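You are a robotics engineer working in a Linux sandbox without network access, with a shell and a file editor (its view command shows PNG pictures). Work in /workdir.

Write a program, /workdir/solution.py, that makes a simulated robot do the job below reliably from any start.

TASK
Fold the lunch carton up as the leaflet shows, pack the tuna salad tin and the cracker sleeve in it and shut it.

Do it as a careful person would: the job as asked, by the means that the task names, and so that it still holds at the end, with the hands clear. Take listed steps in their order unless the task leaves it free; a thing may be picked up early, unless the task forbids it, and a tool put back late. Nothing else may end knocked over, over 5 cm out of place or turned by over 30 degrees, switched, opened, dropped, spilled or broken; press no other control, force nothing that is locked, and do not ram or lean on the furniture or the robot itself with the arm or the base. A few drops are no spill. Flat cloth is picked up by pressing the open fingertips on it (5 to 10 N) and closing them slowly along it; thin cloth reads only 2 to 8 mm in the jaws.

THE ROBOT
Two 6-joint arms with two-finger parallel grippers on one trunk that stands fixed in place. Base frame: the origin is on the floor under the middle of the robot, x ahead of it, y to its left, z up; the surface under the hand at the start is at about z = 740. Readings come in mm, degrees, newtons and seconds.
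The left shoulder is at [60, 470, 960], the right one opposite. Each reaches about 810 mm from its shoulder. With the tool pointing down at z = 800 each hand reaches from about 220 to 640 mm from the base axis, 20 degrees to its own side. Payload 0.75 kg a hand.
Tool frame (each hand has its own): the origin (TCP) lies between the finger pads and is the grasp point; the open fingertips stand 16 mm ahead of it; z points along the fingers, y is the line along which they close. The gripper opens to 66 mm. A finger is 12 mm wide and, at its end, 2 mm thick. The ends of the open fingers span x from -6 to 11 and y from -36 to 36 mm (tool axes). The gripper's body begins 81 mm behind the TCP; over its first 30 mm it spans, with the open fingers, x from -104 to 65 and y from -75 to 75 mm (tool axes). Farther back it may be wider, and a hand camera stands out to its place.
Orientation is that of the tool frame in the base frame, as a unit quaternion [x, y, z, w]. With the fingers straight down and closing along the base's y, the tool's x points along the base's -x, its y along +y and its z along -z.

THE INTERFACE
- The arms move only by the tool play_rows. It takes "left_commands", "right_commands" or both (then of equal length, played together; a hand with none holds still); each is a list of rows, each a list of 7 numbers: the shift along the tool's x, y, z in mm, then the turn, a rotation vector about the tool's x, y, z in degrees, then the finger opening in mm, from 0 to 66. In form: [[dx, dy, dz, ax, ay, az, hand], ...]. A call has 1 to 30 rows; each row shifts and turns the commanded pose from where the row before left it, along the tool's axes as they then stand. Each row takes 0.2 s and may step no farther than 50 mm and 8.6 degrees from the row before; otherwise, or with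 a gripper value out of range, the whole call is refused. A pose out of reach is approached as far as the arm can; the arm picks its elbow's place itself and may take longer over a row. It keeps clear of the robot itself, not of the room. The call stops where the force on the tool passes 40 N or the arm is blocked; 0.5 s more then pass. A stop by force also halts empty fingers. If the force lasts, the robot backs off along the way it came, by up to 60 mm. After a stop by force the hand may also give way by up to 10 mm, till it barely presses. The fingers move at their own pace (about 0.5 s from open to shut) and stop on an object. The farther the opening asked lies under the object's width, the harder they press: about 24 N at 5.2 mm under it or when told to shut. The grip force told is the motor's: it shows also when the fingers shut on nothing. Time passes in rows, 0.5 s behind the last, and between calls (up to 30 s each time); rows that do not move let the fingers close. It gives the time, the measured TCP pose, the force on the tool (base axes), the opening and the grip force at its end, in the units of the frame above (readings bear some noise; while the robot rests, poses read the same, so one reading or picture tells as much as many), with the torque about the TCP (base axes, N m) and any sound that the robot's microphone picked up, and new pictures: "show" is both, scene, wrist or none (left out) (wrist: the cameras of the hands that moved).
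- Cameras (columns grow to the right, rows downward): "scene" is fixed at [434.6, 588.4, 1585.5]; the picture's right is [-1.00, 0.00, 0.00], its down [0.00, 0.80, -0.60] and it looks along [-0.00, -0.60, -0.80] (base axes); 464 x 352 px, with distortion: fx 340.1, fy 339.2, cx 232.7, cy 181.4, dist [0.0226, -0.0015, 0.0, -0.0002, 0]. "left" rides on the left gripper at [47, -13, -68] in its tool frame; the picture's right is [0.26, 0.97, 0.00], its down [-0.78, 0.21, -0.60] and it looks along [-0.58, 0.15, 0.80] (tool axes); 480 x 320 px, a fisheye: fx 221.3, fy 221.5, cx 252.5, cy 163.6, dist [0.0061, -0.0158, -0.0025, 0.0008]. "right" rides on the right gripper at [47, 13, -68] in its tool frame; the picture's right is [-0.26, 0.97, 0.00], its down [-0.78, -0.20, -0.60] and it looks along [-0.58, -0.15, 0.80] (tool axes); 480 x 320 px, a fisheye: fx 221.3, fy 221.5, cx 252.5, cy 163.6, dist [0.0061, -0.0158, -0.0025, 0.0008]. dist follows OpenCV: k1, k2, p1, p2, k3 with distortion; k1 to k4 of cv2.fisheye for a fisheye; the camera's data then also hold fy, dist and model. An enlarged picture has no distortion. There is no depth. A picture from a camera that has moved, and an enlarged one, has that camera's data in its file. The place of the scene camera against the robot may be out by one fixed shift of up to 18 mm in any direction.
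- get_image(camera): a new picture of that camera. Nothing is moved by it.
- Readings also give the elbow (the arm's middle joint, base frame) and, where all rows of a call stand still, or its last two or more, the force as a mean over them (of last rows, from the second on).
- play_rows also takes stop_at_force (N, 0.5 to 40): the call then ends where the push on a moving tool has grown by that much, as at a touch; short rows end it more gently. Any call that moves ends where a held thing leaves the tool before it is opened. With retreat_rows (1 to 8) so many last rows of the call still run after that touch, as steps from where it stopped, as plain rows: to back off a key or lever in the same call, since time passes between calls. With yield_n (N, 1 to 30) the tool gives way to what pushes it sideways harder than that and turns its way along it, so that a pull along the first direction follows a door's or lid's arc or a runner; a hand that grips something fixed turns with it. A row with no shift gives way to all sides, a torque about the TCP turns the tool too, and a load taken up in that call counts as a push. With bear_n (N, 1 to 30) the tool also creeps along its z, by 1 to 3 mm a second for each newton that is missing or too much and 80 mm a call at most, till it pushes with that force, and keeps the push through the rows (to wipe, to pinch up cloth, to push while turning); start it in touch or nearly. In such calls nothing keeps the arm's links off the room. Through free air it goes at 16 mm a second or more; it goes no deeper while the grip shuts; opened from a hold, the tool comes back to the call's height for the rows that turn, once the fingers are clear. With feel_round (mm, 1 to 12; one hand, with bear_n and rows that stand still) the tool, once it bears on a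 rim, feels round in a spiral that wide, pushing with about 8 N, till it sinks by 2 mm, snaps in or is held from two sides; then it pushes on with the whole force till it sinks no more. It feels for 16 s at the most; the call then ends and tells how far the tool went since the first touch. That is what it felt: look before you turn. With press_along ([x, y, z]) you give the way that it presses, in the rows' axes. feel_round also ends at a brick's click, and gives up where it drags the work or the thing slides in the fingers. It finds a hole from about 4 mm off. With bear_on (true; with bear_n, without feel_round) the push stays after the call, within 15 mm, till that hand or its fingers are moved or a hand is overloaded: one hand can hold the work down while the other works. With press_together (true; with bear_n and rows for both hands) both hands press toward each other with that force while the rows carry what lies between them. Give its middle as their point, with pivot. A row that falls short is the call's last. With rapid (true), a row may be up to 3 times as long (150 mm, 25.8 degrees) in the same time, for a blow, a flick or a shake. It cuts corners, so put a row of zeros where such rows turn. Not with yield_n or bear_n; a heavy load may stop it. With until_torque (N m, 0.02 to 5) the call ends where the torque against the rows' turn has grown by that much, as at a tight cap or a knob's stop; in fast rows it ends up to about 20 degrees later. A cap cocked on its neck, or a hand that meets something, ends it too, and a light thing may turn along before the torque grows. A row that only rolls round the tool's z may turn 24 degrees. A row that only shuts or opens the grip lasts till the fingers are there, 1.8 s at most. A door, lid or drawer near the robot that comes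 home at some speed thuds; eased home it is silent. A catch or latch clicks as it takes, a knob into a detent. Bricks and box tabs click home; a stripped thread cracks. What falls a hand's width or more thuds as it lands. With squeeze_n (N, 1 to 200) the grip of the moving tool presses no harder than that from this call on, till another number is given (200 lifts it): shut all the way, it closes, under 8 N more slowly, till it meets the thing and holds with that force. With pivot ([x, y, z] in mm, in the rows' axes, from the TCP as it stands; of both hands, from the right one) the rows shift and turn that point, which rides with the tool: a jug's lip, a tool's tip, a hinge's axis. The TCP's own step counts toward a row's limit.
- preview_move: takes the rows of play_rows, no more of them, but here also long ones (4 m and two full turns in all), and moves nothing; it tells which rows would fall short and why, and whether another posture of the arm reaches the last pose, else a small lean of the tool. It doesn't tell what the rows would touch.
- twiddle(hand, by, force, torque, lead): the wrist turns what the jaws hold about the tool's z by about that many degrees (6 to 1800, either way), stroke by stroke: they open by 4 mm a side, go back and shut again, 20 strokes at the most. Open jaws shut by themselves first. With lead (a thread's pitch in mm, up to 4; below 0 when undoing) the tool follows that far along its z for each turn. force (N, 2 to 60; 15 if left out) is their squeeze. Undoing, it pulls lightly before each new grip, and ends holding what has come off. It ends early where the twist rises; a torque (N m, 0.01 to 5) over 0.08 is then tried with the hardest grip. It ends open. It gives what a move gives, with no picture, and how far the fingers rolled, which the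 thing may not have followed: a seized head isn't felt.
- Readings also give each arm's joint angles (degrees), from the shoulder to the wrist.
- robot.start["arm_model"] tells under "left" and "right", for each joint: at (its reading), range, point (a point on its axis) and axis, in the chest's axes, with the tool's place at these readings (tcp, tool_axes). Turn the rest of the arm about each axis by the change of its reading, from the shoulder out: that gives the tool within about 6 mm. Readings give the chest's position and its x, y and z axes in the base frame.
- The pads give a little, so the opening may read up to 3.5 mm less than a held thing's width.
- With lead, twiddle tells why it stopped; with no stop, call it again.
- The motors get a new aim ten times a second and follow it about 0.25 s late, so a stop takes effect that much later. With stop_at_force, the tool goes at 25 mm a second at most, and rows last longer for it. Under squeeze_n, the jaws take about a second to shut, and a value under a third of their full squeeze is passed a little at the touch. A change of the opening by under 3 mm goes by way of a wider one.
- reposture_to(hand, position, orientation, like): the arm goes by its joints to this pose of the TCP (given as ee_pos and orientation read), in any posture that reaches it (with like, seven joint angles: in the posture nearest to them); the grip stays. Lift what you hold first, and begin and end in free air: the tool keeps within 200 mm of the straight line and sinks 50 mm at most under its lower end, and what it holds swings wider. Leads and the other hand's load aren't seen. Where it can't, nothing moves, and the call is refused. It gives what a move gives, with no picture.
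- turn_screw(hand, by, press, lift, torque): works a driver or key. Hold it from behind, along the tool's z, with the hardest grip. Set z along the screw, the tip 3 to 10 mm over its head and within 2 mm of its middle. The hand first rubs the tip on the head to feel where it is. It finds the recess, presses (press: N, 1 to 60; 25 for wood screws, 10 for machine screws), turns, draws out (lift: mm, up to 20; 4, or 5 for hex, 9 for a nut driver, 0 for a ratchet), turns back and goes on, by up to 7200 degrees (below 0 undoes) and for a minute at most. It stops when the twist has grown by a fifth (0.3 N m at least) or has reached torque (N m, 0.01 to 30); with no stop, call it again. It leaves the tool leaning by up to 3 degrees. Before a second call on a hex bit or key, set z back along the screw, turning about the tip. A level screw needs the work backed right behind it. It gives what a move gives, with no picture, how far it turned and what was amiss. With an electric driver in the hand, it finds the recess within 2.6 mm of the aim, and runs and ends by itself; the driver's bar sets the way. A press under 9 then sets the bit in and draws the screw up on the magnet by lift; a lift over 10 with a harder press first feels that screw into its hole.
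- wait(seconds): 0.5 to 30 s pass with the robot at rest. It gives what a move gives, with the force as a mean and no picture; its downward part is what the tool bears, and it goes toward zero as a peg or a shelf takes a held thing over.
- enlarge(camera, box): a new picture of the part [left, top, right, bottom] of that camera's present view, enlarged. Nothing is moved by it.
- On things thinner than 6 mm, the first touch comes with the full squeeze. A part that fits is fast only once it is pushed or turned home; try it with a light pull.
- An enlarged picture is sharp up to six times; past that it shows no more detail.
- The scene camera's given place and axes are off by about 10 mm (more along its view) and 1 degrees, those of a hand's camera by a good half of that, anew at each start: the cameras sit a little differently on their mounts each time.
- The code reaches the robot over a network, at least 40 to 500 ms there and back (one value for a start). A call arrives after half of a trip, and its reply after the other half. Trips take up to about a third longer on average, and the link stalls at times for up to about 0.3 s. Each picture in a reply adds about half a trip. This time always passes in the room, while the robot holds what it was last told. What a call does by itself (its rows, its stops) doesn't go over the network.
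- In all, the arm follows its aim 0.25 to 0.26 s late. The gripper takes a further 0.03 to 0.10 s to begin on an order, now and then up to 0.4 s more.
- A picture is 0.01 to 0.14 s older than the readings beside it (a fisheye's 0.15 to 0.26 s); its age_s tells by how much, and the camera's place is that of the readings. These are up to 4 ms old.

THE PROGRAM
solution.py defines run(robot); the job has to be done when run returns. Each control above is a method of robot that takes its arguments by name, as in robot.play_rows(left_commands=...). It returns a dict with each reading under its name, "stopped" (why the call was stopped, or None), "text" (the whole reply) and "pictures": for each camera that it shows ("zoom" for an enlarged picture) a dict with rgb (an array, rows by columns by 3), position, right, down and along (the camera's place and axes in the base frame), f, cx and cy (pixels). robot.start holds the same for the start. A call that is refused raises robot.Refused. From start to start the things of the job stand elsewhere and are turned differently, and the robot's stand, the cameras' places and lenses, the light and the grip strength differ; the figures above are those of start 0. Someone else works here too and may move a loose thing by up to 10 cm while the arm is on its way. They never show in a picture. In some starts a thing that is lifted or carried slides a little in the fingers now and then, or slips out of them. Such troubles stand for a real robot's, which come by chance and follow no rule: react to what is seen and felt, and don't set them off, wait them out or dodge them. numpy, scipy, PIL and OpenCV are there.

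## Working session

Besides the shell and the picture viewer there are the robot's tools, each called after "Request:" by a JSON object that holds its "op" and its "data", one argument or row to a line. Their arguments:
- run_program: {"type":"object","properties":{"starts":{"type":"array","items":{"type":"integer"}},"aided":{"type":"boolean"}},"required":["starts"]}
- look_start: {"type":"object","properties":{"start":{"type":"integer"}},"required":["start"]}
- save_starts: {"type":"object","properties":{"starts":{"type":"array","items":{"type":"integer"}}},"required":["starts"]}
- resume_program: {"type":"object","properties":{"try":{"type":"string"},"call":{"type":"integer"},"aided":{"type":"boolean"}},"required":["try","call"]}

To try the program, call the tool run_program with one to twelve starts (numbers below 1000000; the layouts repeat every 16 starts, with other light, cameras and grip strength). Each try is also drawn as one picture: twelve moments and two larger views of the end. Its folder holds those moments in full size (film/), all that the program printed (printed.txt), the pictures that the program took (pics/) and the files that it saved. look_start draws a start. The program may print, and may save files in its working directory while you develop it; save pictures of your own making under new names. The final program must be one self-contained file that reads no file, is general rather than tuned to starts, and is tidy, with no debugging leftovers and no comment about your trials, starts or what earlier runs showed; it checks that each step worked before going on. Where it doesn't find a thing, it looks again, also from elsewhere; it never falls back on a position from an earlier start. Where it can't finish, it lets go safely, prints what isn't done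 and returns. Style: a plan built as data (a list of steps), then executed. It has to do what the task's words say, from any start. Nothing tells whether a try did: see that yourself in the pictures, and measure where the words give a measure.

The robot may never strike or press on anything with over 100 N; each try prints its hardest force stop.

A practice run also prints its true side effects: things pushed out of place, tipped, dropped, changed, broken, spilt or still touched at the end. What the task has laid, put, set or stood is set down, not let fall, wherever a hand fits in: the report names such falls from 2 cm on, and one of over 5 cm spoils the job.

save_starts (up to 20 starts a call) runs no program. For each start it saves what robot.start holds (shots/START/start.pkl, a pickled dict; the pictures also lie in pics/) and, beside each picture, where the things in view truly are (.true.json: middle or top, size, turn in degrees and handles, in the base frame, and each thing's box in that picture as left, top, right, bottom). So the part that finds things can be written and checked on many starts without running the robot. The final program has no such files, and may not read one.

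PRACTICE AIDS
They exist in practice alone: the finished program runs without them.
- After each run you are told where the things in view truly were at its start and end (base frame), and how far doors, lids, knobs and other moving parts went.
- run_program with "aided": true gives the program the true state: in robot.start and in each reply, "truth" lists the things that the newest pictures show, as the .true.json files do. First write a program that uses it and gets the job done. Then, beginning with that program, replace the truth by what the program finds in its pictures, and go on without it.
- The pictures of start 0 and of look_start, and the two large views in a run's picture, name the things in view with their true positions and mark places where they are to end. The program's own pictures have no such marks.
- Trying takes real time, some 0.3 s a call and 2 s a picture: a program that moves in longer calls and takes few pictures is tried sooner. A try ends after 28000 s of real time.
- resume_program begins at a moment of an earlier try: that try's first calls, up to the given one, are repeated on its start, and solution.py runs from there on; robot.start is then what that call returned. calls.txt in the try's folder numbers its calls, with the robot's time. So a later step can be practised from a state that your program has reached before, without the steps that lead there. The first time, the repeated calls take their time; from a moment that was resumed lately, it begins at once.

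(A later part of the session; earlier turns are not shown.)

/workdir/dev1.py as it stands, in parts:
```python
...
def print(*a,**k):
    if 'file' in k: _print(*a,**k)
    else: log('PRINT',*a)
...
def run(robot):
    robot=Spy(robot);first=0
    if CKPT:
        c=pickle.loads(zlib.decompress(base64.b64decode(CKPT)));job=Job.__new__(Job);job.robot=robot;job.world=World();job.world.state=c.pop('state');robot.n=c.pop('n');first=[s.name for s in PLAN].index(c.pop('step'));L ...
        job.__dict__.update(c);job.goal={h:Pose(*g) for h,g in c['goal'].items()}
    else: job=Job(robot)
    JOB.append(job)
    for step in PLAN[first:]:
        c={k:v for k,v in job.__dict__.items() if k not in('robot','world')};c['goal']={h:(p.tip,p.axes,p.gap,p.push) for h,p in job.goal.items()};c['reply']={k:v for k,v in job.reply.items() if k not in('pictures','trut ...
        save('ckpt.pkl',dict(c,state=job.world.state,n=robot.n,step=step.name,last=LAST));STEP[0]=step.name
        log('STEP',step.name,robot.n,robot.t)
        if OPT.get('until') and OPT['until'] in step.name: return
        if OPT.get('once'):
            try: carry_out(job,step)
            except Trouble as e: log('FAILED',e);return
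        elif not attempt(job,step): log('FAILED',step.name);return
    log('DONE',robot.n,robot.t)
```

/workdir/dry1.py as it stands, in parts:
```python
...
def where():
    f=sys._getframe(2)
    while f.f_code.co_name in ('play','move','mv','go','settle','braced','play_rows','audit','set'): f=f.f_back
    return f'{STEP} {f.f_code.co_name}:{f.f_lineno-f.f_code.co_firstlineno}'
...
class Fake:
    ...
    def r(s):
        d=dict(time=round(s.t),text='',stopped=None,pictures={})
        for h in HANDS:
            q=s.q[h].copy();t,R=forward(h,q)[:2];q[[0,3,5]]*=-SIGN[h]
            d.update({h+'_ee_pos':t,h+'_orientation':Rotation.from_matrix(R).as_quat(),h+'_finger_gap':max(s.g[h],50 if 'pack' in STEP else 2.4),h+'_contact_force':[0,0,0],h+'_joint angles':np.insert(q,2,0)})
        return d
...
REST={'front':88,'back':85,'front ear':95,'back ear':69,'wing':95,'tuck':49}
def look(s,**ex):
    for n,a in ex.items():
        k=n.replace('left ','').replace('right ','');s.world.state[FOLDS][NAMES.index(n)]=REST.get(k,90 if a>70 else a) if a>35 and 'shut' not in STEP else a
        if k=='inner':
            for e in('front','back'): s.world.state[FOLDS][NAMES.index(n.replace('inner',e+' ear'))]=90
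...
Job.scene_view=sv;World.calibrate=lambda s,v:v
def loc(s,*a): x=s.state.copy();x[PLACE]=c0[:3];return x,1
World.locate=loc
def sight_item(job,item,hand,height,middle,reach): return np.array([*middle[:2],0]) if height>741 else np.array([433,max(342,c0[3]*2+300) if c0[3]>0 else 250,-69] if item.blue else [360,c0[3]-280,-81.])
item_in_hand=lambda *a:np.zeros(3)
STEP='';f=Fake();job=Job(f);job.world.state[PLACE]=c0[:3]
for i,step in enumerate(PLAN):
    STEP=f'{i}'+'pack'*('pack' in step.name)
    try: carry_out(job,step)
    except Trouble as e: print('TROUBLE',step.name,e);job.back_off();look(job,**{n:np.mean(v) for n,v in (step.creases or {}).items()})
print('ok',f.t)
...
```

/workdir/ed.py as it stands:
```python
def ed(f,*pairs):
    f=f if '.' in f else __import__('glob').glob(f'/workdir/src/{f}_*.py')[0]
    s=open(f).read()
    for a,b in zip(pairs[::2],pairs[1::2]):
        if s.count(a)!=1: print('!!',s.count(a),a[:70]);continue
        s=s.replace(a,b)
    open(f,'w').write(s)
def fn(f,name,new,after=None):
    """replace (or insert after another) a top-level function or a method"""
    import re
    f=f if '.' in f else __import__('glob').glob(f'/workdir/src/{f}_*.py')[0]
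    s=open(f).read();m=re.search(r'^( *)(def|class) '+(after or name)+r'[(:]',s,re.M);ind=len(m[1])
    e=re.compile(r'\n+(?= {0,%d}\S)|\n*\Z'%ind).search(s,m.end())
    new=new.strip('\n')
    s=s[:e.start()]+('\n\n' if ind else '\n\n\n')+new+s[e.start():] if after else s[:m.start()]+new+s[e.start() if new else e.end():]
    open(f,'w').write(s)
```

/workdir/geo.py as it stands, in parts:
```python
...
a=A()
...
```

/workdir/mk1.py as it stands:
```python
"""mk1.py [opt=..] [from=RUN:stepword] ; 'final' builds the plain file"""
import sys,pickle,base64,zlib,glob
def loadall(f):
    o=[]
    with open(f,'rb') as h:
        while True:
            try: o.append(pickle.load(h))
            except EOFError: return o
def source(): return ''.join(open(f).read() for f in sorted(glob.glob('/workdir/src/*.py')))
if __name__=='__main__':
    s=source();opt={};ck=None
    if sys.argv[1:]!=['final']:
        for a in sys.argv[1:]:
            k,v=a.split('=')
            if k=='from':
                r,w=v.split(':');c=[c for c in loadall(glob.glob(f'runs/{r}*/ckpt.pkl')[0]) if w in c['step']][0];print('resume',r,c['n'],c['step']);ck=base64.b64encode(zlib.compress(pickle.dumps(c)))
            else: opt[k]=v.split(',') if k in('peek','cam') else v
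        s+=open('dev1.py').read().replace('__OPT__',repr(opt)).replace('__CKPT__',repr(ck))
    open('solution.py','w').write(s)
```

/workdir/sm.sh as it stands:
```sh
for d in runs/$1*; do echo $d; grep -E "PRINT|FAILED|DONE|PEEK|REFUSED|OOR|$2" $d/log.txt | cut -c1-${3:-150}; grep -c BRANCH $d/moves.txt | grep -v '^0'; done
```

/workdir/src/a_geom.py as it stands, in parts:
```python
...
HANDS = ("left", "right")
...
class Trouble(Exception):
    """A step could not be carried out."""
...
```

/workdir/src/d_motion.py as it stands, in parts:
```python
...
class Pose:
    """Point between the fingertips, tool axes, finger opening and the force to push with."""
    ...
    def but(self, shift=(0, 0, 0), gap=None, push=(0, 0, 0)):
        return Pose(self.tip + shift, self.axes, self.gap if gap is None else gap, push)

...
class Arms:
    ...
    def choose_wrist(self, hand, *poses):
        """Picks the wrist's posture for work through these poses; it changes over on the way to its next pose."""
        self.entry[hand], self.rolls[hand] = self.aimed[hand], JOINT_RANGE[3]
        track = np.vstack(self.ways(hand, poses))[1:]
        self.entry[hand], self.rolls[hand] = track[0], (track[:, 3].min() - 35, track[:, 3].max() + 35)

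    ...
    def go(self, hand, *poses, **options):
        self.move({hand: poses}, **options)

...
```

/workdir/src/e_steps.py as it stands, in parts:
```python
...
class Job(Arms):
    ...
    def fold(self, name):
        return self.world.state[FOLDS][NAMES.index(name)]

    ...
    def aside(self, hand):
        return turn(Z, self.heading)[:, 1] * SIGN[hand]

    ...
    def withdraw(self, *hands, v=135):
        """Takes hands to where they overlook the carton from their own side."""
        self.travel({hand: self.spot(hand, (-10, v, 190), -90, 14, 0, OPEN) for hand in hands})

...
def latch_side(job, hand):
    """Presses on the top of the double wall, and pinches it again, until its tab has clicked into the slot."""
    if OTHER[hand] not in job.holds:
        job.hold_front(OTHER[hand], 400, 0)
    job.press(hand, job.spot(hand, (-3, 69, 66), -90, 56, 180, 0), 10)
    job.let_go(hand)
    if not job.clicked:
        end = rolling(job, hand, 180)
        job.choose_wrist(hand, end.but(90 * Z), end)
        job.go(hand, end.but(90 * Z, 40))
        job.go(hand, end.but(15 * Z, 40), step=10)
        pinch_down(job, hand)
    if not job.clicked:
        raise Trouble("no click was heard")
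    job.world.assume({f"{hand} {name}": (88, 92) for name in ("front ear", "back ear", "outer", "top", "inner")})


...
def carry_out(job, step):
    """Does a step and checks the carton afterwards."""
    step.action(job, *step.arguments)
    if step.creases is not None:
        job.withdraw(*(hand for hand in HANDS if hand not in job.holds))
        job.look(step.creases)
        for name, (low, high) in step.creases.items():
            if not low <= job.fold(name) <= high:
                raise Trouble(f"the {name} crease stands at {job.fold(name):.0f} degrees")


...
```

```bash
cd /workdir && python3 - <<'E'
from ed import *
fn('e','carry_out','''
def faults(job, step):
    """Looks at the carton and names the creases that don't stand as the step has to leave them."""
    job.look(step.creases)
    return ", ".join(f"the {name} crease stands at {job.fold(name):.0f} degrees"
                     for name, (low, high) in step.creases.items() if not low <= job.fold(name) <= high)


def carry_out(job, step):
    """Does a step and checks the carton afterwards."""
    step.action(job, *step.arguments)
    if step.creases is not None:
        job.withdraw(*(hand for hand in HANDS if hand not in job.holds))
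        amiss = faults(job, step)
        if amiss:
            raise Trouble(amiss)
''')
ed('e','''                job.look(step.creases)
''','''                if not faults(job, step) and step.creases:
                    return True
''')
ed('dry1.py','def look(s,**ex):\n    for n,a in ex.items():\n','def look(s,ex=None,hands=0):\n    for n,a in (ex or {}).items():\n        a=np.mean(a)\n','return x,1','return x,0,1','look(job,**{n:np.mean(v) for n,v in (step.creases or {}).items()})','look(job,step.creases)',
"item_in_hand=lambda *a:np.zeros(3)","fit_box=lambda *a:(a[-1],1);camera_of=lambda *a:0","text='',","text='click' if 'pinch_down' in where() and 'latch' in STEP else '',","+'pack'*('pack' in step.name)","+''.join(w*(w in step.name) for w in('pack','latch','shut'))")
E
for a in 370,0,20,0 340,80,-30,40; do python3 dry1.py $a > /tmp/d$a.txt 2>&1 & done; wait; for a in 370,0,20,0 340,80,-30,40; do grep -vE "err [0-6] j.:[1-9][0-9]" /tmp/d$a.txt | cut -c1-150; done
```

```text
ok 864.0000000000327
CLOSE 2 press:3 | l f/floor 3
CLOSE 2 scoop_front:14 | table r cam 17
CLOSE 2 scoop_front:21 | table r cam 17
CLOSE 2 scoop_front:22 | hands   14
CLOSE 3 press:3 | r f/right outer 3
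CLOSE 3 press:5 | table r cam 20
CLOSE 4 fold_front_ear:13 | table l cam 8
CLOSE 4 fold_front_ear:14 | table l cam 9
CLOSE 4 fold_front_ear:15 | table l cam 10
CLOSE 4 fold_front_ear:16 | table l cam 13, l f/front 0, l f/left front ear 5
CLOSE 4 fold_front_ear:17 | l f/left front ear 4
CLOSE 5 fold_back_ear:12 | l f/left back ear 1
CLOSE 6 fold_front_ear:13 | table r cam 8
CLOSE 6 fold_front_ear:14 | table r cam 9
CLOSE 6 fold_front_ear:15 | table r cam 10
CLOSE 6 fold_front_ear:16 | table r cam 13, r f/front 0, r f/right front ear 5
CLOSE 6 fold_front_ear:17 | r f/right front ear 4
CLOSE 7 fold_back_ear:12 | r f/right back ear 1
CLOSE 8 hold_front:17 | l r/left wing 5
CLOSE 9 roll_side:33 | r r/right inner 0
CLOSE 9 roll_side:36 | r r/right inner 0
CLOSE 9 pinch_down:6 | r f/right front ear 0, r f/front 4
CLOSE 10latch press:3 | r f/right top 2, r f/right inner 3
CLOSE 10latch latch_side:9 | hands   2
CLOSE 10latch latch_side:10 | hands   7
CLOSE 10latch pinch_down:6 | r f/right front ear 0, r f/right back ear 0, r f/right outer 0, r f/right inner 0, r f/right top 0, r f/front 5
CLOSE 10latch pinch_down:10 | hands   11
CLOSE 12 roll_side:33 | l r/left inner 0
CLOSE 12 roll_side:36 | l r/left inner 0
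CLOSE 12 pinch_down:6 | l f/left front ear 0, l f/front 4
CLOSE 12 pinch_down:10 | hands   8
CLOSE 13latch press:3 | l f/left top 2, l f/left inner 3
CLOSE 13latch latch_side:9 | hands   2
CLOSE 13latch latch_side:10 | hands   10
CLOSE 13latch pinch_down:6 | l f/left front ear 0, l f/left back ear 2, l f/left outer 0, l f/left inner 0, l f/front 4, l f/left top 0
CLOSE 13latch pinch_down:10 | hands   8
CLOSE 15pack pack_item:22 | l r/front 5
CLOSE 17 press:3 | l f/left top 5
CLOSE 17 fold_wing:19 | r r/right wing 2
CLOSE 17 fold_wing:20 | r r/right wing 2
CLOSE 17 fold_wing:21 | r r/right wing 5
CLOSE 18 press:3 | r f/right top 4
CLOSE 18 fold_wing:19 | l r/left wing 2
CLOSE 18 fold_wing:20 | l r/left wing 2
CLOSE 18 fold_wing:21 | l r/left wing 5
CLOSE 19 fold_tuck:11 | l r/left top 5
CLOSE 20shut press:3 | r f/right top 5
CLOSE 20shut tuck_in:17 | l f/tuck 4
CLOSE 20shut tuck_in:19 | l r/tuck 0
CLOSE 20shut let_go:9 | hands   17
CLOSE 20shut shut_lid:11 | l r/tuck 0
CLOSE 20shut shut_lid:13 | l r/tuck 0
CLOSE 20shut travel:5 | l f/tuck 0
ok 867.0000000000327
CLOSE 1 square_blank:18 | stand r rail 9
CLOSE 2 press:3 | l f/floor 3
CLOSE 2 scoop_front:14 | table r cam 17
CLOSE 2 scoop_front:21 | table r cam 17
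CLOSE 2 scoop_front:22 | hands   15
CLOSE 3 press:3 | r f/right outer 3
CLOSE 3 press:5 | table r cam 20
CLOSE 4 fold_front_ear:13 | table l cam 8
CLOSE 4 fold_front_ear:14 | table l cam 10
CLOSE 4 fold_front_ear:15 | table l cam 10
CLOSE 4 fold_front_ear:16 | table l cam 13, l f/front 0, l f/left front ear 5
CLOSE 4 fold_front_ear:17 | l f/left front ear 4
CLOSE 5 fold_back_ear:12 | l f/left back ear 1
CLOSE 6 fold_front_ear:13 | table r cam 8
CLOSE 6 fold_front_ear:14 | table r cam 9
CLOSE 6 fold_front_ear:15 | table r cam 10
CLOSE 6 fold_front_ear:16 | table r cam 13, r f/front 0, r f/right front ear 5
CLOSE 6 fold_front_ear:17 | r f/right front ear 4
CLOSE 7 fold_back_ear:12 | r f/right back ear 1
CLOSE 8 hold_front:17 | l r/left wing 5
CLOSE 9 roll_side:33 | r r/right inner 0
CLOSE 9 roll_side:36 | r r/right inner 0
CLOSE 9 pinch_down:6 | r f/right front ear 0, r f/front 4
CLOSE 9 pinch_down:8 | r f/right back ear 5
CLOSE 10latch press:3 | r f/right top 2, r f/right inner 3
CLOSE 10latch latch_side:9 | hands   2
CLOSE 10latch latch_side:10 | hands   7
CLOSE 10latch pinch_down:6 | r f/right front ear 0, r f/right back ear 2, r f/right outer 0, r f/right inner 0, r f/right top 0, r f/front 4
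CLOSE 10latch pinch_down:10 | hands   10
CLOSE 12 roll_side:33 | l r/left inner 0
CLOSE 12 roll_side:36 | l r/left inner 0
CLOSE 12 pinch_down:6 | l f/left front ear 0, l f/front 4
CLOSE 12 pinch_down:10 | hands   7
CLOSE 13latch press:3 | l f/left top 3, l f/left inner 4
CLOSE 13latch latch_side:9 | hands   2
CLOSE 13latch latch_side:10 | hands   10
CLOSE 13latch pinch_down:6 | l f/left front ear 0, l f/left back ear 0, l f/left outer 0, l f/left inner 0, l f/left top 0, l f/front 4
CLOSE 13latch pinch_down:10 | hands   7
CLOSE 15pack pack_item:22 | l r/front 5
CLOSE 17 press:3 | l f/left top 5
CLOSE 17 fold_wing:19 | r r/right wing 2
CLOSE 17 fold_wing:20 | r r/right wing 2
CLOSE 17 fold_wing:21 | r r/right wing 5
CLOSE 18 press:3 | r f/right top 4
CLOSE 18 fold_wing:19 | l r/left wing 2
CLOSE 18 fold_wing:20 | l r/left wing 2
CLOSE 18 fold_wing:21 | l r/left wing 5
CLOSE 19 fold_tuck:11 | l r/left top 5
CLOSE 20shut press:3 | r f/right top 5
CLOSE 20shut tuck_in:17 | l f/tuck 4
CLOSE 20shut tuck_in:19 | l r/tuck 0
CLOSE 20shut let_go:9 | hands   17
CLOSE 20shut shut_lid:11 | l r/tuck 0
CLOSE 20shut shut_lid:13 | l r/tuck 0
CLOSE 20shut travel:5 | l f/tuck 0
```

```bash
cd /workdir && python3 - <<'E'
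from ed import *
ed('e','''        job.choose_wrist(hand, end.but(90 * Z), end)
        job.go(hand, end.but(90 * Z, 40))
''','''        way = [end.but(70 * Z + 60 * job.aside(hand), 40), end.but(65 * Z, 40)]
        job.choose_wrist(hand, *way, end)
        job.go(hand, *way)
''')
E
python3 mk1.py peek=tuck_in:19 cam=right; python3 - <<'E'
import json,glob
for s in range(16):
    T={}
    for f in glob.glob(f'/workdir/shots/{s}/pics/*.true.json'):
        d=json.load(open(f));T.update({t['name']:t for t in (d if isinstance(d,list) else d['things'])})
    print(s,*[(int(T[n]['centre'][0]),int(T[n]['centre'][1]),int((T[n]['yaw']+k)%180-90)) for n,k in(('lunch carton',180),('tuna salad tin',90),('cracker sleeve',90)) if n in T])
E
```

```text
0 (382, -1, -2) (433, 342, -69) (360, -313, -81)
1 (364, 51, 7) (411, 304, 76) (437, -295, 81)
2 (345, -27, -28) (333, 303, -82) (445, -318, 87)
3 (340, 69, 22) (415, 351, -63) (293, -229, -82)
4 (354, -33, 37) (357, 306, 78) (389, -297, -64)
5 (360, -26, 16) (408, 353, 61) (294, -309, 83)
6 (334, 72, 19) (368, 303, 76) (385, -301, 83)
7 (328, 26, 5) (354, 321, -72) (329, -301, -79)
8 (327, 14, 17) (432, 310, 74) (308, -285, -82)
9 (368, 89, -34) (379, 353, 68) (370, -192, 56)
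10 (356, 26, 26) (414, 329, 86) (376, -317, 59)
11 (387, 8, 29) (414, 342, 69) (336, -301, 63)
12 (332, 22, 1) (349, 327, 79) (406, -263, 86)
13 (369, 86, -24) (366, 323, -61) (440, -341, -64)
14 (362, -36, -22) (430, 333, 59) (376, -348, 71)
15 (332, 60, 22) (404, 354, -53) (383, -319, -56)
```

Request:
{"op": "run_program", "data": {
  "starts": [2,5,12],
  "aided": true
}}

```text
start 2: the program crashed; ended at 339 s after 173 calls; force stops 0; side effects: none; picture: runs/080_start2/film.png
truly, at the start (base frame, mm): lunch carton middle [345.0, -27.0, 741.0], turned -118.0 degrees; tuna salad tin middle [333.0, 303.0, 749.0], turned -82.0 degrees; lunch carton inside top [348.0, -28.0, 743.0], turned -118.0 degrees; cracker sleeve middle [445.0, -318.0, 749.0], turned -93.0 degrees; lunch carton left front ear middle [322.0, 100.0, 741.0], turned to -0.0 degrees (shut 90.0, open 0.0); lunch carton left outer wall middle [398.0, 75.0, 741.0], turned to -0.0 degrees (shut 90.0, open 0.0); lunch carton left wall top middle [414.0, 106.0, 741.0], turned to -0.0 degrees (shut 90.0, open 0.0); lunch carton left inner wall middle [430.0, 136.0, 741.0], turned to -0.0 degrees (shut 90.0, open 0.0); lunch carton front wall middle [274.0, 11.0, 741.0], turned to 0.0 degrees (shut 90.0, open 0.0); lunch carton left back ear middle [462.0, 26.0, 741.0], turned to 0.0 degrees (shut 90.0, open 0.0); lunch carton back wall middle [416.0, -64.0, 741.0], turned to -0.0 degrees (shut 90.0, open 0.0); lunch carton right lid wing middle [441.0, -185.0, 741.0], turned to 0.0 degrees (shut 90.0, open 0.0); lunch carton right back ear middle [368.0, -153.0, 741.0], turned to 0.0 degrees (shut 90.0, open 0.0); lunch carton right front ear middle [228.0, -80.0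, 741.0], turned to -0.0 degrees (shut 90.0, open 0.0); lunch carton left lid wing middle [530.0, -16.0, 741.0], turned to 0.0 degrees (shut 90.0, open 0.0); lunch carton right inner wall middle [259.0, -189.0, 741.0], turned to -0.0 degrees (shut 90.0, open 0.0)
truly, at the end (base frame, mm): lunch carton middle [369.0, -2.0, 742.0], turned -71.0 degrees; tuna salad tin middle [333.0, 303.0, 749.0], turned -82.0 degrees; lunch carton inside top [373.0, -1.0, 743.0], turned -71.0 degrees; cracker sleeve middle [445.0, -318.0, 749.0], turned -93.0 degrees; lunch carton left lid wing middle [374.0, 100.0, 851.0], turned to 0.1 degrees (shut 90.0, open 0.0); lunch carton right lid wing middle [437.0, -79.0, 851.0], turned to 0.1 degrees (shut 90.0, open 0.0); lunch carton tuck flap middle [398.0, 8.0, 926.0], turned to 0.1 degrees (shut 90.0, open 0.0); lunch carton lid middle [405.0, 11.0, 851.0], turned to 1.4 degrees (shut 90.0, open 0.0); lunch carton left front ear middle [276.0, 72.0, 768.0], turned to -10.6 degrees (shut 90.0, open 0.0); lunch carton left back ear middle [391.0, 110.0, 772.0], turned to -33.1 degrees (shut 90.0, open 0.0); lunch carton right front ear middle [342.0, -118.0, 768.0], turned to -10.5 degrees (shut 90.0, open 0.0); lunch carton right back ear middle [456.0, -75.0, 772.0], turned to -33.1 degrees (shut 90.0, open 0.0); lunch carton left wall top middle [319.0, 139.0, 742.0], turned to 0.0 degrees (shut 90.0, open 0.0); lunch carton left outer wall middle [331.0, 106.0, 742.0], turned to 0.1 degrees (shut 90.0, open 0.0); lunch carton right wall top middle [418.0, -144.0, 742.0], turned to 1.2 degrees (shut 90.0, open 0.0); lunch carton right outer wall middle [407.0, -111.0, 742.0], turned to -0.0 degrees (shut 90.0, open 0.0)
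truly, parts that move: lunch carton left front ear turns from 90 (shut) to 0 (open) degrees: -0 at the start, -24.2 to -0 on the way, -10.6 at the end; lunch carton left outer wall turns from 90 (shut) to 0 (open) degrees: -0 at the start, -0 to 0.5 on the way, 0.1 at the end; lunch carton left wall top turns from 90 (shut) to 0 (open) degrees: -0 at the start, -0 to 0.2 on the way, 0 at the end; lunch carton left inner wall turns from 90 (shut) to 0 (open) degrees: -0 at the start, -0 to -0 on the way, 0 at the end; lunch carton front wall turns from 90 (shut) to 0 (open) degrees: 0 at the start, 0 to 145.1 on the way, 69.6 at the end; lunch carton left back ear turns from 90 (shut) to 0 (open) degrees: 0 at the start, -60.2 to 0.1 on the way, -33.1 at the end; lunch carton back wall turns from 90 (shut) to 0 (open) degrees: -0 at the start, -0.2 to 156.8 on the way, 94.7 at the end; lunch carton right lid wing turns from 90 (shut) to 0 (open) degrees: 0 at the start, 0 to 0.3 on the way, 0.1 at the end
Traceback (most recent call last):
  File "solution.py", line 1609, in run
    save('ckpt.pkl',dict(c,state=job.world.state,n=robot.n,step=step.name,last=LAST));STEP[0]=step.name
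    ~~~~^^^^^^^^^^^^^^^^^^^^^^^^^^^^^^^^^^^^^^^^^^^^^^^^^^^^^^^^^^^^^^^^^^^^^^^^^^^^^
  File "solution.py", line 1520, in save
    with open(name,'ab') as f: pickle.dump(x,f)
                               ~~~~~~~~~~~^^^^^
_pickle.PicklingError: Can't pickle <class '<run_path>.Pose'>: import of module '<run_path>' failed

start 5: the program crashed; ended at 352 s after 181 calls; force stops 0; side effects: none; picture: runs/080_start5/film.png
truly, at the start (base frame, mm): lunch carton middle [360.0, -26.0, 741.0], turned -74.0 degrees; tuna salad tin middle [408.0, 353.0, 749.0], turned -119.0 degrees; lunch carton inside top [364.0, -25.0, 743.0], turned -74.0 degrees; cracker sleeve middle [294.0, -309.0, 749.0], turned -97.0 degrees; lunch carton right wall top middle [402.0, -170.0, 741.0], turned to -0.0 degrees (shut 90.0, open 0.0); lunch carton right inner wall middle [412.0, -202.0, 741.0], turned to -0.0 degrees (shut 90.0, open 0.0); lunch carton right outer wall middle [393.0, -136.0, 741.0], turned to -0.0 degrees (shut 90.0, open 0.0); lunch carton right front ear middle [313.0, -145.0, 741.0], turned to -0.0 degrees (shut 90.0, open 0.0); lunch carton left back ear middle [408.0, 94.0, 741.0], turned to 0.0 degrees (shut 90.0, open 0.0); lunch carton left inner wall middle [309.0, 151.0, 741.0], turned to -0.0 degrees (shut 90.0, open 0.0); lunch carton left lid wing middle [487.0, 110.0, 741.0], turned to 0.0 degrees (shut 90.0, open 0.0); lunch carton right back ear middle [465.0, -101.0, 741.0], turned to 0.0 degrees (shut 90.0, open 0.0); lunch carton left wall top middle [319.0, 118.0, 741.0], turned to -0.0 degrees (shut 90.0, open 0.0); lunch carton left outer wall middle [328.0, 85.0, 741.0], turned to -0.0 degrees (shut 90.0, open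 0.0); lunch carton front wall middle [284.0, -48.0, 741.0], turned to 0.0 degrees (shut 90.0, open 0.0); lunch carton back wall middle [438.0, -3.0, 741.0], turned to -0.0 degrees (shut 90.0, open 0.0)
truly, at the end (base frame, mm): lunch carton middle [366.0, 9.0, 742.0], turned -69.0 degrees; tuna salad tin middle [408.0, 353.0, 749.0], turned -119.0 degrees; lunch carton inside top [370.0, 11.0, 743.0], turned -69.0 degrees; cracker sleeve middle [294.0, -309.0, 749.0], turned -97.0 degrees; lunch carton left lid wing middle [384.0, 117.0, 851.0], turned to 0.2 degrees (shut 90.0, open 0.0); lunch carton right lid wing middle [451.0, -60.0, 851.0], turned to 0.2 degrees (shut 90.0, open 0.0); lunch carton tuck flap middle [420.0, 30.0, 927.0], turned to 0.3 degrees (shut 90.0, open 0.0); lunch carton lid middle [417.0, 29.0, 852.0], turned to 1.3 degrees (shut 90.0, open 0.0); lunch carton right front ear middle [350.0, -105.0, 771.0], turned to -13.5 degrees (shut 90.0, open 0.0); lunch carton left front ear middle [279.0, 84.0, 771.0], turned to -13.5 degrees (shut 90.0, open 0.0); lunch carton left back ear middle [382.0, 123.0, 771.0], turned to -10.6 degrees (shut 90.0, open 0.0); lunch carton right back ear middle [453.0, -66.0, 771.0], turned to -10.6 degrees (shut 90.0, open 0.0); lunch carton left wall top middle [313.0, 150.0, 742.0], turned to 0.3 degrees (shut 90.0, open 0.0); lunch carton right wall top middle [419.0, -131.0, 742.0], turned to 1.2 degrees (shut 90.0, open 0.0); lunch carton left outer wall middle [326.0, 117.0, 742.0], turned to 0.0 degrees (shut 90.0, open 0.0); lunch carton right outer wall middle [407.0, -98.0, 742.0], turned to -0.0 degrees (shut 90.0, open 0.0)
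truly, parts that move: lunch carton right wall top turns from 90 (shut) to 0 (open) degrees: -0 at the start, -0 to 2.4 on the way, 1.2 at the end; lunch carton right inner wall turns from 90 (shut) to 0 (open) degrees: -0 at the start, -0 to 0.8 on the way, 0.7 at the end; lunch carton right outer wall turns from 90 (shut) to 0 (open) degrees: -0 at the start, -0.2 to 5.7 on the way, -0 at the end; lunch carton right front ear turns from 90 (shut) to 0 (open) degrees: -0 at the start, -28.7 to -0 on the way, -13.5 at the end; lunch carton left back ear turns from 90 (shut) to 0 (open) degrees: 0 at the start, -24.2 to 0.2 on the way, -10.6 at the end; lunch carton left inner wall turns from 90 (shut) to 0 (open) degrees: -0 at the start, -0 to -0 on the way, -0 at the end; lunch carton left lid wing turns from 90 (shut) to 0 (open) degrees: 0 at the start, 0 to 0.2 on the way, 0.2 at the end; lunch carton right back ear turns from 90 (shut) to 0 (open) degrees: 0 at the start, -24.2 to 3.9 on the way, -10.6 at the end
Traceback (most recent call last):
  File "solution.py", line 1609, in run
    save('ckpt.pkl',dict(c,state=job.world.state,n=robot.n,step=step.name,last=LAST));STEP[0]=step.name
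    ~~~~^^^^^^^^^^^^^^^^^^^^^^^^^^^^^^^^^^^^^^^^^^^^^^^^^^^^^^^^^^^^^^^^^^^^^^^^^^^^^
  File "solution.py", line 1520, in save
    with open(name,'ab') as f: pickle.dump(x,f)
                               ~~~~~~~~~~~^^^^^
_pickle.PicklingError: Can't pickle <class '<run_path>.Pose'>: import of module '<run_path>' failed

start 12: the program crashed; ended at 405 s after 180 calls; force stops 0; side effects: none; picture: runs/080_start12/film.png
truly, at the start (base frame, mm): lunch carton middle [332.0, 22.0, 741.0], turned -89.0 degrees; tuna salad tin middle [349.0, 327.0, 749.0], turned -101.0 degrees; lunch carton inside top [336.0, 22.0, 743.0], turned -89.0 degrees; cracker sleeve middle [406.0, -263.0, 749.0], turned -94.0 degrees; lunch carton right outer wall middle [333.0, -93.0, 741.0], turned to -0.0 degrees (shut 90.0, open 0.0); lunch carton right wall top middle [334.0, -128.0, 741.0], turned to -0.0 degrees (shut 90.0, open 0.0); lunch carton right inner wall middle [334.0, -162.0, 741.0], turned to -0.0 degrees (shut 90.0, open 0.0); lunch carton left inner wall middle [329.0, 206.0, 741.0], turned to -0.0 degrees (shut 90.0, open 0.0); lunch carton left wall top middle [330.0, 172.0, 741.0], turned to -0.0 degrees (shut 90.0, open 0.0); lunch carton right front ear middle [254.0, -81.0, 741.0], turned to -0.0 degrees (shut 90.0, open 0.0); lunch carton right back ear middle [412.0, -78.0, 741.0], turned to 0.0 degrees (shut 90.0, open 0.0); lunch carton left outer wall middle [330.0, 137.0, 741.0], turned to -0.0 degrees (shut 90.0, open 0.0); lunch carton left back ear middle [409.0, 124.0, 741.0], turned to 0.0 degrees (shut 90.0, open 0.0); lunch carton front wall middle [252.0, 21.0, 741.0], turned to 0.0 degrees (shut 90.0, open 0.0);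 lunch carton back wall middle [412.0, 23.0, 741.0], turned to -0.0 degrees (shut 90.0, open 0.0); lunch carton left front ear middle [251.0, 122.0, 741.0], turned to -0.0 degrees (shut 90.0, open 0.0)
truly, at the end (base frame, mm): lunch carton middle [359.0, 15.0, 742.0], turned -69.0 degrees; tuna salad tin middle [349.0, 327.0, 749.0], turned -101.0 degrees; lunch carton inside top [362.0, 16.0, 743.0], turned -69.0 degrees; cracker sleeve middle [406.0, -263.0, 749.0], turned -94.0 degrees; lunch carton left lid wing middle [377.0, 123.0, 851.0], turned to 0.0 degrees (shut 90.0, open 0.0); lunch carton right lid wing middle [444.0, -55.0, 851.0], turned to 0.6 degrees (shut 90.0, open 0.0); lunch carton tuck flap middle [413.0, 35.0, 927.0], turned to 0.2 degrees (shut 90.0, open 0.0); lunch carton lid middle [410.0, 34.0, 852.0], turned to 1.3 degrees (shut 90.0, open 0.0); lunch carton right front ear middle [342.0, -99.0, 771.0], turned to -13.2 degrees (shut 90.0, open 0.0); lunch carton left back ear middle [374.0, 128.0, 771.0], turned to -9.6 degrees (shut 90.0, open 0.0); lunch carton left front ear middle [271.0, 89.0, 771.0], turned to -13.2 degrees (shut 90.0, open 0.0); lunch carton right back ear middle [445.0, -61.0, 771.0], turned to -9.6 degrees (shut 90.0, open 0.0); lunch carton right wall top middle [411.0, -126.0, 742.0], turned to 1.2 degrees (shut 90.0, open 0.0); lunch carton left wall top middle [306.0, 155.0, 742.0], turned to 0.4 degrees (shut 90.0, open 0.0); lunch carton right outer wall middle [399.0, -93.0, 742.0], turned to -0.0 degrees (shut 90.0, open 0.0); lunch carton left outer wall middle [318.0, 122.0, 742.0], turned to 0.1 degrees (shut 90.0, open 0.0)
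truly, parts that move: lunch carton right outer wall turns from 90 (shut) to 0 (open) degrees: -0 at the start, -0.2 to 5.2 on the way, -0 at the end; lunch carton right wall top turns from 90 (shut) to 0 (open) degrees: -0 at the start, -0 to 2.7 on the way, 1.2 at the end; lunch carton right inner wall turns from 90 (shut) to 0 (open) degrees: -0 at the start, -0.1 to 0.8 on the way, 0.7 at the end; lunch carton left inner wall turns from 90 (shut) to 0 (open) degrees: -0 at the start, -0 to -0 on the way, -0 at the end; lunch carton left wall top turns from 90 (shut) to 0 (open) degrees: -0 at the start, -0 to 1.2 on the way, 0.4 at the end; lunch carton right front ear turns from 90 (shut) to 0 (open) degrees: -0 at the start, -27.9 to 0.1 on the way, -13.2 at the end; lunch carton right back ear turns from 90 (shut) to 0 (open) degrees: 0 at the start, -22.9 to 3.9 on the way, -9.6 at the end; lunch carton left outer wall turns from 90 (shut) to 0 (open) degrees: -0 at the start, -0 to 0.6 on the way, 0.1 at the end
Traceback (most recent call last):
  File "solution.py", line 1609, in run
    save('ckpt.pkl',dict(c,state=job.world.state,n=robot.n,step=step.name,last=LAST));STEP[0]=step.name
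    ~~~~^^^^^^^^^^^^^^^^^^^^^^^^^^^^^^^^^^^^^^^^^^^^^^^^^^^^^^^^^^^^^^^^^^^^^^^^^^^^^
  File "solution.py", line 1520, in save
    with open(name,'ab') as f: pickle.dump(x,f)
                               ~~~~~~~~~~~^^^^^
_pickle.PicklingError: Can't pickle <class '<run_path>.Pose'>: import of module '<run_path>' failed
```

```bash
cd /workdir && python3 - <<'E'
from ed import *
ed('dev1.py',"for h,p in job.goal.items()};","for h,p in job.goal.items()};c['way_down']={h:[(p.tip,p.axes,p.gap) for p in w] for h,w in job.way_down.items()};c['picked']=set(map(tuple,job.picked));",
"for h,g in c['goal'].items()}","for h,g in c['goal'].items()};job.way_down={h:[Pose(*p) for p in w] for h,w in c['way_down'].items()}")
E
sh sm.sh 080 "LOOK|STEP" 130; grep -E "raise_front:(19|2[0-2])|raise_back:2[2-4]" runs/080*/moves.txt | cut -c10-
```

```text
runs/080_start12
STEP find the blank 2 2.1
  LOOK 4 [355.6  26.6   0.8] err [23.6  4.6  0.1] ag 0.38 tilt 0 WIDE
STEP square the blank 83 152.0
  LOOK 94 [339.7  24.9   1. ] err [0. 0. 0.] ag 0.85 tilt 0 
  LOOK 108 [380.   21.    0.1] err [0.3 0.3 0. ] ag 0.85 tilt 0 
STEP raise the front wall 108 203.6
  LOOK 117 [380.6  21.    0. ] err [ 0.9  0.3 -0. ] ag 0.78 tilt 0 
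  LOOK 130 [384.8  20.7   1.4] err [ 0.2 -0.2  0.2] ag 0.76 tilt 0 F=18 
  LOOK 142 [384.4  23.6   1.3] err [0.5 0.6 0. ] ag 0.75 tilt 0 F=86 lfe=-13 rfe=-13 
STEP raise the back wall 142 288.8
  LOOK 154 [371.2  19.5  19.4] err [-0.4  0.3  0. ] ag 0.71 tilt 1 F=87 
  LOOK 180 [366.7  17.6  20.8] err [ 0.2 -0.4 -0.2] ag 0.65 tilt 0 F=85(nan) B=87(nan) lbe=-11 rbe=-12(-10) 
runs/080_start2
STEP find the blank 2 1.5
  LOOK 4 [356.9 -15.7 -26.9] err [11.8 11.1  1.2] ag 0.37 tilt 0 WIDE
STEP square the blank 80 117.2
  LOOK 91 [345.  -27.3 -28. ] err [0. 0. 0.] ag 0.91 tilt 0 
  LOOK 105 [382.3   5.5  -3.4] err [-0.2  0.2 -0.1] ag 0.92 tilt 0 
STEP raise the front wall 105 165.1
  LOOK 114 [382.9   5.   -3.3] err [ 0.3  0.1 -0.2] ag 0.83 tilt 0 
  LOOK 124 [385.9   3.9  -2.5] err [ 0.4 -0.2  0. ] ag 0.80 tilt 0 F=24 
  LOOK 136 [385.1   6.6  -2.5] err [-0.4  0.5 -0. ] ag 0.81 tilt 0 F=85 lfe=-10 rfe=-11 
STEP raise the back wall 136 237.6
  LOOK 146 [370.5  -1.3  19.4] err [-0.7  0.2 -0.1] ag 0.76 tilt 0 F=86 
  LOOK 173 [369.7  -2.8  18.9] err [0.4 0.  0. ] ag 0.63 tilt 0 F=96(nan) B=95(nan) lbe=-12(-33) rbe=-11(-33) 
runs/080_start5
STEP find the blank 2 1.6
  LOOK 4 [365.4 -19.3  15.8] err [ 5.2  6.7 -0.5] ag 0.31 tilt 0 WIDE
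STEP square the blank 83 125.1
  LOOK 97 [362.5 -24.4  16.4] err [ 0.  0. -0.] ag 0.86 tilt 0 
  LOOK 111 [384.5   6.7   4.3] err [-0.5 -0.   0.2] ag 0.86 tilt 0 
STEP raise the front wall 111 175.2
  LOOK 120 [385.    6.2   4.4] err [-0.1 -0.6  0.2] ag 0.78 tilt 0 
  LOOK 130 [385.1   5.9   4.5] err [-0.  -0.7  0.2] ag 0.60 tilt 0 F=34 
  LOOK 142 [383.8   8.1   4.4] err [-0.3  0.3  0.2] ag 0.73 tilt 0 F=86 lfe=-13 rfe=-13 
STEP raise the back wall 142 247.0
  LOOK 154 [371.5  10.8  19.5] err [ 0.2 -0.1  0.1] ag 0.76 tilt 0 F=87 
  LOOK 181 [368.3  10.6  20.7] err [-0.   0.  -0.1] ag 0.67 tilt 0 F=85(nan) B=87(nan) lbe=-11 rbe=-11 
start12/moves.txt:132 raise_front:19 r at [-77.  -21.2  10.5] miss [-3.6  0.8 -0.5] F [-3.7 -4.2  5. ] g 66.0 
start12/moves.txt:133 raise_front:20 r at [12.9 -9.2 35.5] miss [-14.4  12.8   8.2] F [-10.6  -5.4  14.8] g 66.0 
start12/moves.txt:172 raise_back:24 l at [108.2  25.5 200.4] miss [2.  0.9 0.6] F [-4.   6.1  1.2] g 65.8 
start2/moves.txt:126 raise_front:19 r at [-71.8 -21.8  16.9] miss [-0.6  0.2 -0.3] F [-3.  -4.4  3.1] g 65.9 
start2/moves.txt:127 raise_front:20 r at [12.9 -9.9 35.1] miss [-14.4  12.1   7.8] F [-10.3  -7.5  14.5] g 65.9 
start2/moves.txt:165 raise_back:24 l at [107.8  25.7 197.3] miss [ 1.5  1.1 -2.4] F [-4.6  5.2  0.2] g 65.5 
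start5/moves.txt:132 raise_front:19 r at [-65.  -20.7  27.3] miss [1.1 1.3 0.3] F [-4.3 -4.   2.9] g 65.9 
start5/moves.txt:133 raise_front:20 r at [15.3 -7.7 36.1] miss [-11.9  14.3   8.8] F [-11.9  -6.2  16.1] g 65.9 
start5/moves.txt:173 raise_back:24 l at [107.4  22.5 200.3] miss [ 1.1 -2.   0.5] F [-3.8  5.1  0.1] g 65.9 
```

```bash
cd /workdir && for s in 2 5; do sed -n '/raise_back:13/,$p' runs/080_start$s/moves.txt | grep -v travel | cut -c5-130; echo; done; ls runs/080_start2/film; python3 -c "
import cv2;a=cv2.imread('runs/080_start2/film.png');cv2.imwrite('v/m.png',a[380:600])"
```

```text
raise_back:13 l at [230.4  85.5  43.8] miss [0.6 0.9 1. ] F [-2.9  3.6  3.3] g 65.5 
raise_back:15 r at [-78.5 -35.1  67.8] miss [ 0.2 -0.1  0.4] F [ 2.7  0.5 -0.8] g 2.1 
raise_back:16 l at [229.2  24.1  43.4] miss [-0.6 -0.4  0.6] F [-4.6  5.1  2.9] g 65.5 
raise_back:17 r at [-50.6 -34.4  43.9] miss [-0.6 -0.3 -0.5] F [-6.1 -1.8  2. ] g 2.1 
let_go:5 r at [-50.4 -34.5  43.7] miss [-0.3 -0.4 -0.7] F [-6.1 -1.8  2.4] g 2.1 
let_go:6 r at [-50.7 -34.9  43.4] miss [-0.6 -0.9 -1. ] F [-2.8 -0.9  0.3] g 40.1 
let_go:7 r at [-50.4 -94.3  95.4] miss [ 0.8  1.1 -0.4] F [ 4.5  2.8 -3.9] g 40.1 
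press:3 r at [   7.6 -134.9   15.3] miss [-2.4  1.1  1.3] F [-6.5 -0.9  2.7] g 0.0 
press:5 r at [   9.8 -135.7    6.3] miss [-0.2  0.3  1.3] F [-1.8 -2.4 23. ] g 0.0 
raise_back:20 l at [12.5  8.8 58.6] miss [-0.5 -3.4  8. ] F [-4.6  9.5  9.4] g 65.5 
raise_back:21 l at [ 8.6  9.1 53.1] miss [ 4.6 -3.1 16.2] F [-0.4  9.1 22.9] g 65.5 
raise_back:24 l at [107.8  25.7 197.3] miss [ 1.5  1.1 -2.4] F [-4.6  5.2  0.2] g 65.5 
raise_back:25 l at [108.1 145.3 199.3] miss [ 1.8  0.7 -0.5] F [ 4.7 -5.  -1.7] g 65.5 
let_go:9 r at [   9.7 -192.2   90.5] miss [-0.3  0.4 -1.1] F [ 8.   0.9 -3.1] g 0.0 

raise_back:13 l at [229.8  84.   42. ] miss [ 0.  -0.6 -0.8] F [-4.2  2.7  3.2] g 65.9 
raise_back:15 r at [-79.  -36.   63.7] miss [-0.2 -1.  -3.7] F [ 5.2  1.3 -5.3] g 2.2 
raise_back:16 l at [228.4  22.2  43.4] miss [-1.4 -2.4  0.6] F [-4.9  5.8  3.8] g 65.9 
raise_back:17 r at [-49.5 -36.8  43.9] miss [ 2.3 -1.1 -0.5] F [-6.  -2.   3.2] g 1.9 
let_go:5 r at [-49.5 -36.9  43.8] miss [ 2.3 -1.2 -0.6] F [-6.  -2.2  2.7] g 1.9 
let_go:6 r at [-49.1 -36.9  43.7] miss [ 2.6 -1.2 -0.7] F [-3.6 -1.6  2.2] g 39.7 
let_go:7 r at [-50.2 -95.9  93.9] miss [ 2.8  1.  -2. ] F [ 6.   2.3 -4. ] g 39.7 
press:3 r at [  11.4 -135.    14.4] miss [1.4 1.  0.4] F [-4.1 -0.1  3.1] g 0.0 
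press:5 r at [  10.1 -134.1    7.6] miss [0.1 1.9 2.6] F [-5.9 -3.7 27. ] g 0.0 
raise_back:20 l at [17.5  9.6 56.2] miss [ 4.5 -2.6  5.6] F [0.5 4.2 4.1] g 65.9 
raise_back:21 l at [21.5  9.6 47.7] miss [17.5 -2.6 10.8] F [ 5.1 -0.6 10.9] g 65.3 
raise_back:24 l at [107.4  22.5 200.3] miss [ 1.1 -2.   0.5] F [-3.8  5.1  0.1] g 65.9 
raise_back:25 l at [110.1 142.7 199.3] miss [ 3.8 -1.8 -0.5] F [ 3.6 -4.5 -2.6] g 65.9 
let_go:9 r at [  11.5 -193.8   88.4] miss [ 1.5 -1.2 -3.2] F [ 5.1  0.1 -3.2] g 0.0 

00_0s.png
01_23s.png
02_42s.png
03_60s.png
04_78s.png
05_97s.png
06_130s.png
07_158s.png
08_188s.png
09_242s.png
10_290s.png
11_339s.png
```

```bash
cd /workdir && python3 mk1.py from=080_start2:back split=raise_back:20 peek=raise_back:21,raise_back:24 cam=right,left until=ear
```

```text
resume 080_start2 136 raise the back wall
```

Request:
{"op": "resume_program", "data": {
  "try": "080_start2",
  "call": 136,
  "aided": true
}}

```text
start 2: the program ran to its end; ended at 348 s after 64 calls; force stops 0; side effects: none; picture: runs/081_start2/film.png
truly, at the start (base frame, mm): lunch carton middle [345.0, -27.0, 741.0], turned -118.0 degrees; tuna salad tin middle [333.0, 303.0, 749.0], turned -82.0 degrees; lunch carton inside top [348.0, -28.0, 743.0], turned -118.0 degrees; cracker sleeve middle [445.0, -318.0, 749.0], turned -93.0 degrees; lunch carton left front ear middle [322.0, 100.0, 741.0], turned to -0.0 degrees (shut 90.0, open 0.0); lunch carton left outer wall middle [398.0, 75.0, 741.0], turned to -0.0 degrees (shut 90.0, open 0.0); lunch carton left wall top middle [414.0, 106.0, 741.0], turned to -0.0 degrees (shut 90.0, open 0.0); lunch carton left inner wall middle [430.0, 136.0, 741.0], turned to -0.0 degrees (shut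 90.0, open 0.0); lunch carton front wall middle [274.0, 11.0, 741.0], turned to 0.0 degrees (shut 90.0, open 0.0); lunch carton left back ear middle [462.0, 26.0, 741.0], turned to 0.0 degrees (shut 90.0, open 0.0); lunch carton back wall middle [416.0, -64.0, 741.0], turned to -0.0 degrees (shut 90.0, open 0.0); lunch carton right lid wing middle [441.0, -185.0, 741.0], turned to 0.0 degrees (shut 90.0, open 0.0); lunch carton right back ear middle [368.0, -153.0, 741.0], turned to 0.0 degrees (shut 90.0, open 0.0); lunch carton right front ear middle [228.0, -80.0, 741.0], turned to -0.0 degrees (shut 90.0, open 0.0); lunch carton left lid wing middle [530.0, -16.0, 741.0], turned to 0.0 degrees (shut 90.0, open 0.0); lunch carton right inner wall middle [259.0, -189.0, 741.0], turned to -0.0 degrees (shut 90.0, open 0.0)
truly, at the end (base frame, mm): lunch carton middle [366.0, 0.0, 742.0], turned -69.0 degrees; tuna salad tin middle [333.0, 303.0, 749.0], turned -82.0 degrees; lunch carton inside top [369.0, 1.0, 743.0], turned -69.0 degrees; cracker sleeve middle [445.0, -318.0, 749.0], turned -93.0 degrees; lunch carton left lid wing middle [382.0, 108.0, 851.0], turned to 0.1 degrees (shut 90.0, open 0.0); lunch carton right lid wing middle [450.0, -69.0, 851.0], turned to 0.3 degrees (shut 90.0, open 0.0); lunch carton tuck flap middle [419.0, 20.0, 927.0], turned to 0.2 degrees (shut 90.0, open 0.0); lunch carton lid middle [416.0, 19.0, 852.0], turned to 1.4 degrees (shut 90.0, open 0.0); lunch carton left front ear middle [278.0, 74.0, 771.0], turned to -10.6 degrees (shut 90.0, open 0.0); lunch carton left back ear middle [380.0, 113.0, 771.0], turned to -10.5 degrees (shut 90.0, open 0.0); lunch carton right front ear middle [351.0, -114.0, 771.0], turned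 to -10.5 degrees (shut 90.0, open 0.0); lunch carton right back ear middle [453.0, -75.0, 771.0], turned to -10.5 degrees (shut 90.0, open 0.0); lunch carton left wall top middle [312.0, 139.0, 742.0], turned to 0.2 degrees (shut 90.0, open 0.0); lunch carton left outer wall middle [324.0, 107.0, 742.0], turned to 0.0 degrees (shut 90.0, open 0.0); lunch carton right wall top middle [419.0, -140.0, 742.0], turned to 1.2 degrees (shut 90.0, open 0.0); lunch carton right outer wall middle [407.0, -108.0, 742.0], turned to -0.0 degrees (shut 90.0, open 0.0)
truly, parts that move: lunch carton left front ear turns from 90 (shut) to 0 (open) degrees: -0 at the start, -24.2 to -0 on the way, -10.6 at the end; lunch carton left outer wall turns from 90 (shut) to 0 (open) degrees: -0 at the start, -0 to 0.5 on the way, 0 at the end; lunch carton left wall top turns from 90 (shut) to 0 (open) degrees: -0 at the start, -0 to 0.2 on the way, 0.2 at the end; lunch carton left inner wall turns from 90 (shut) to 0 (open) degrees: -0 at the start, -0 to -0 on the way, 0 at the end; lunch carton front wall turns from 90 (shut) to 0 (open) degrees: 0 at the start, 0 to 145.1 on the way, 86.2 at the end; lunch carton left back ear turns from 90 (shut) to 0 (open) degrees: 0 at the start, -23.7 to 0.1 on the way, -10.5 at the end; lunch carton back wall turns from 90 (shut) to 0 (open) degrees: -0 at the start, -0.2 to 146.4 on the way, 86.6 at the end; lunch carton right lid wing turns from 90 (shut) to 0 (open) degrees: 0 at the start, 0 to 0.3 on the way, 0.3 at the end
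```

```bash
cd /workdir && grep -E "PEEK|miss|LOOK" runs/081*/log.txt | tail -12 | cut -c1-150
```

```text
      miss [ 5.   2.5 -3.6] 65.5
   PEEK 173 raise_back:20 [370.5  -0.5  19.4] 7 zB=42 zT=195 zlw=131 zrw=109 B=79 rbe=-6
      miss [ 4.2  1.4 -2.2] 65.5
   PEEK 176 raise_back:20 [370.5  -0.5  19.4] 6 zB=41 zT=184 zlw=124 zrw=104 B=104 L=8
      miss [ 5.1  1.5 -1.6] 65.5
   PEEK 179 raise_back:20 [369.8  -0.1  19.5] 0 zB=27 zT=142 zlw=86 zrw=86 B=127 L=6 rbe=-1 ro=-0
      miss [ 3.2  0.3 -2. ] 65.5
   PEEK 183 raise_back:20 [369.6  -0.1  19.6] 0 zB=23 zT=115 zlw=72 zrw=71 B=137 L=8
      miss [0.8 0.6 1.1] 65.4
   PEEK 187 raise_back:21 [369.7   0.2  19.7] 0 zB=21 zlw=68 zrw=68 B=142 L=2 lbe=-10 rbe=-10
   PEEK 192 raise_back:24 [366.4  -0.7  20.9] 0 zB=33 zT=187 zlw=111 zrw=111 B=87
  LOOK 200 [365.7  -0.6  20.7] err [-0.8  0.4 -0.1] ag 0.66 tilt 0 B=87(nan) lfe=0(-11) rfe=0(-10) 
```

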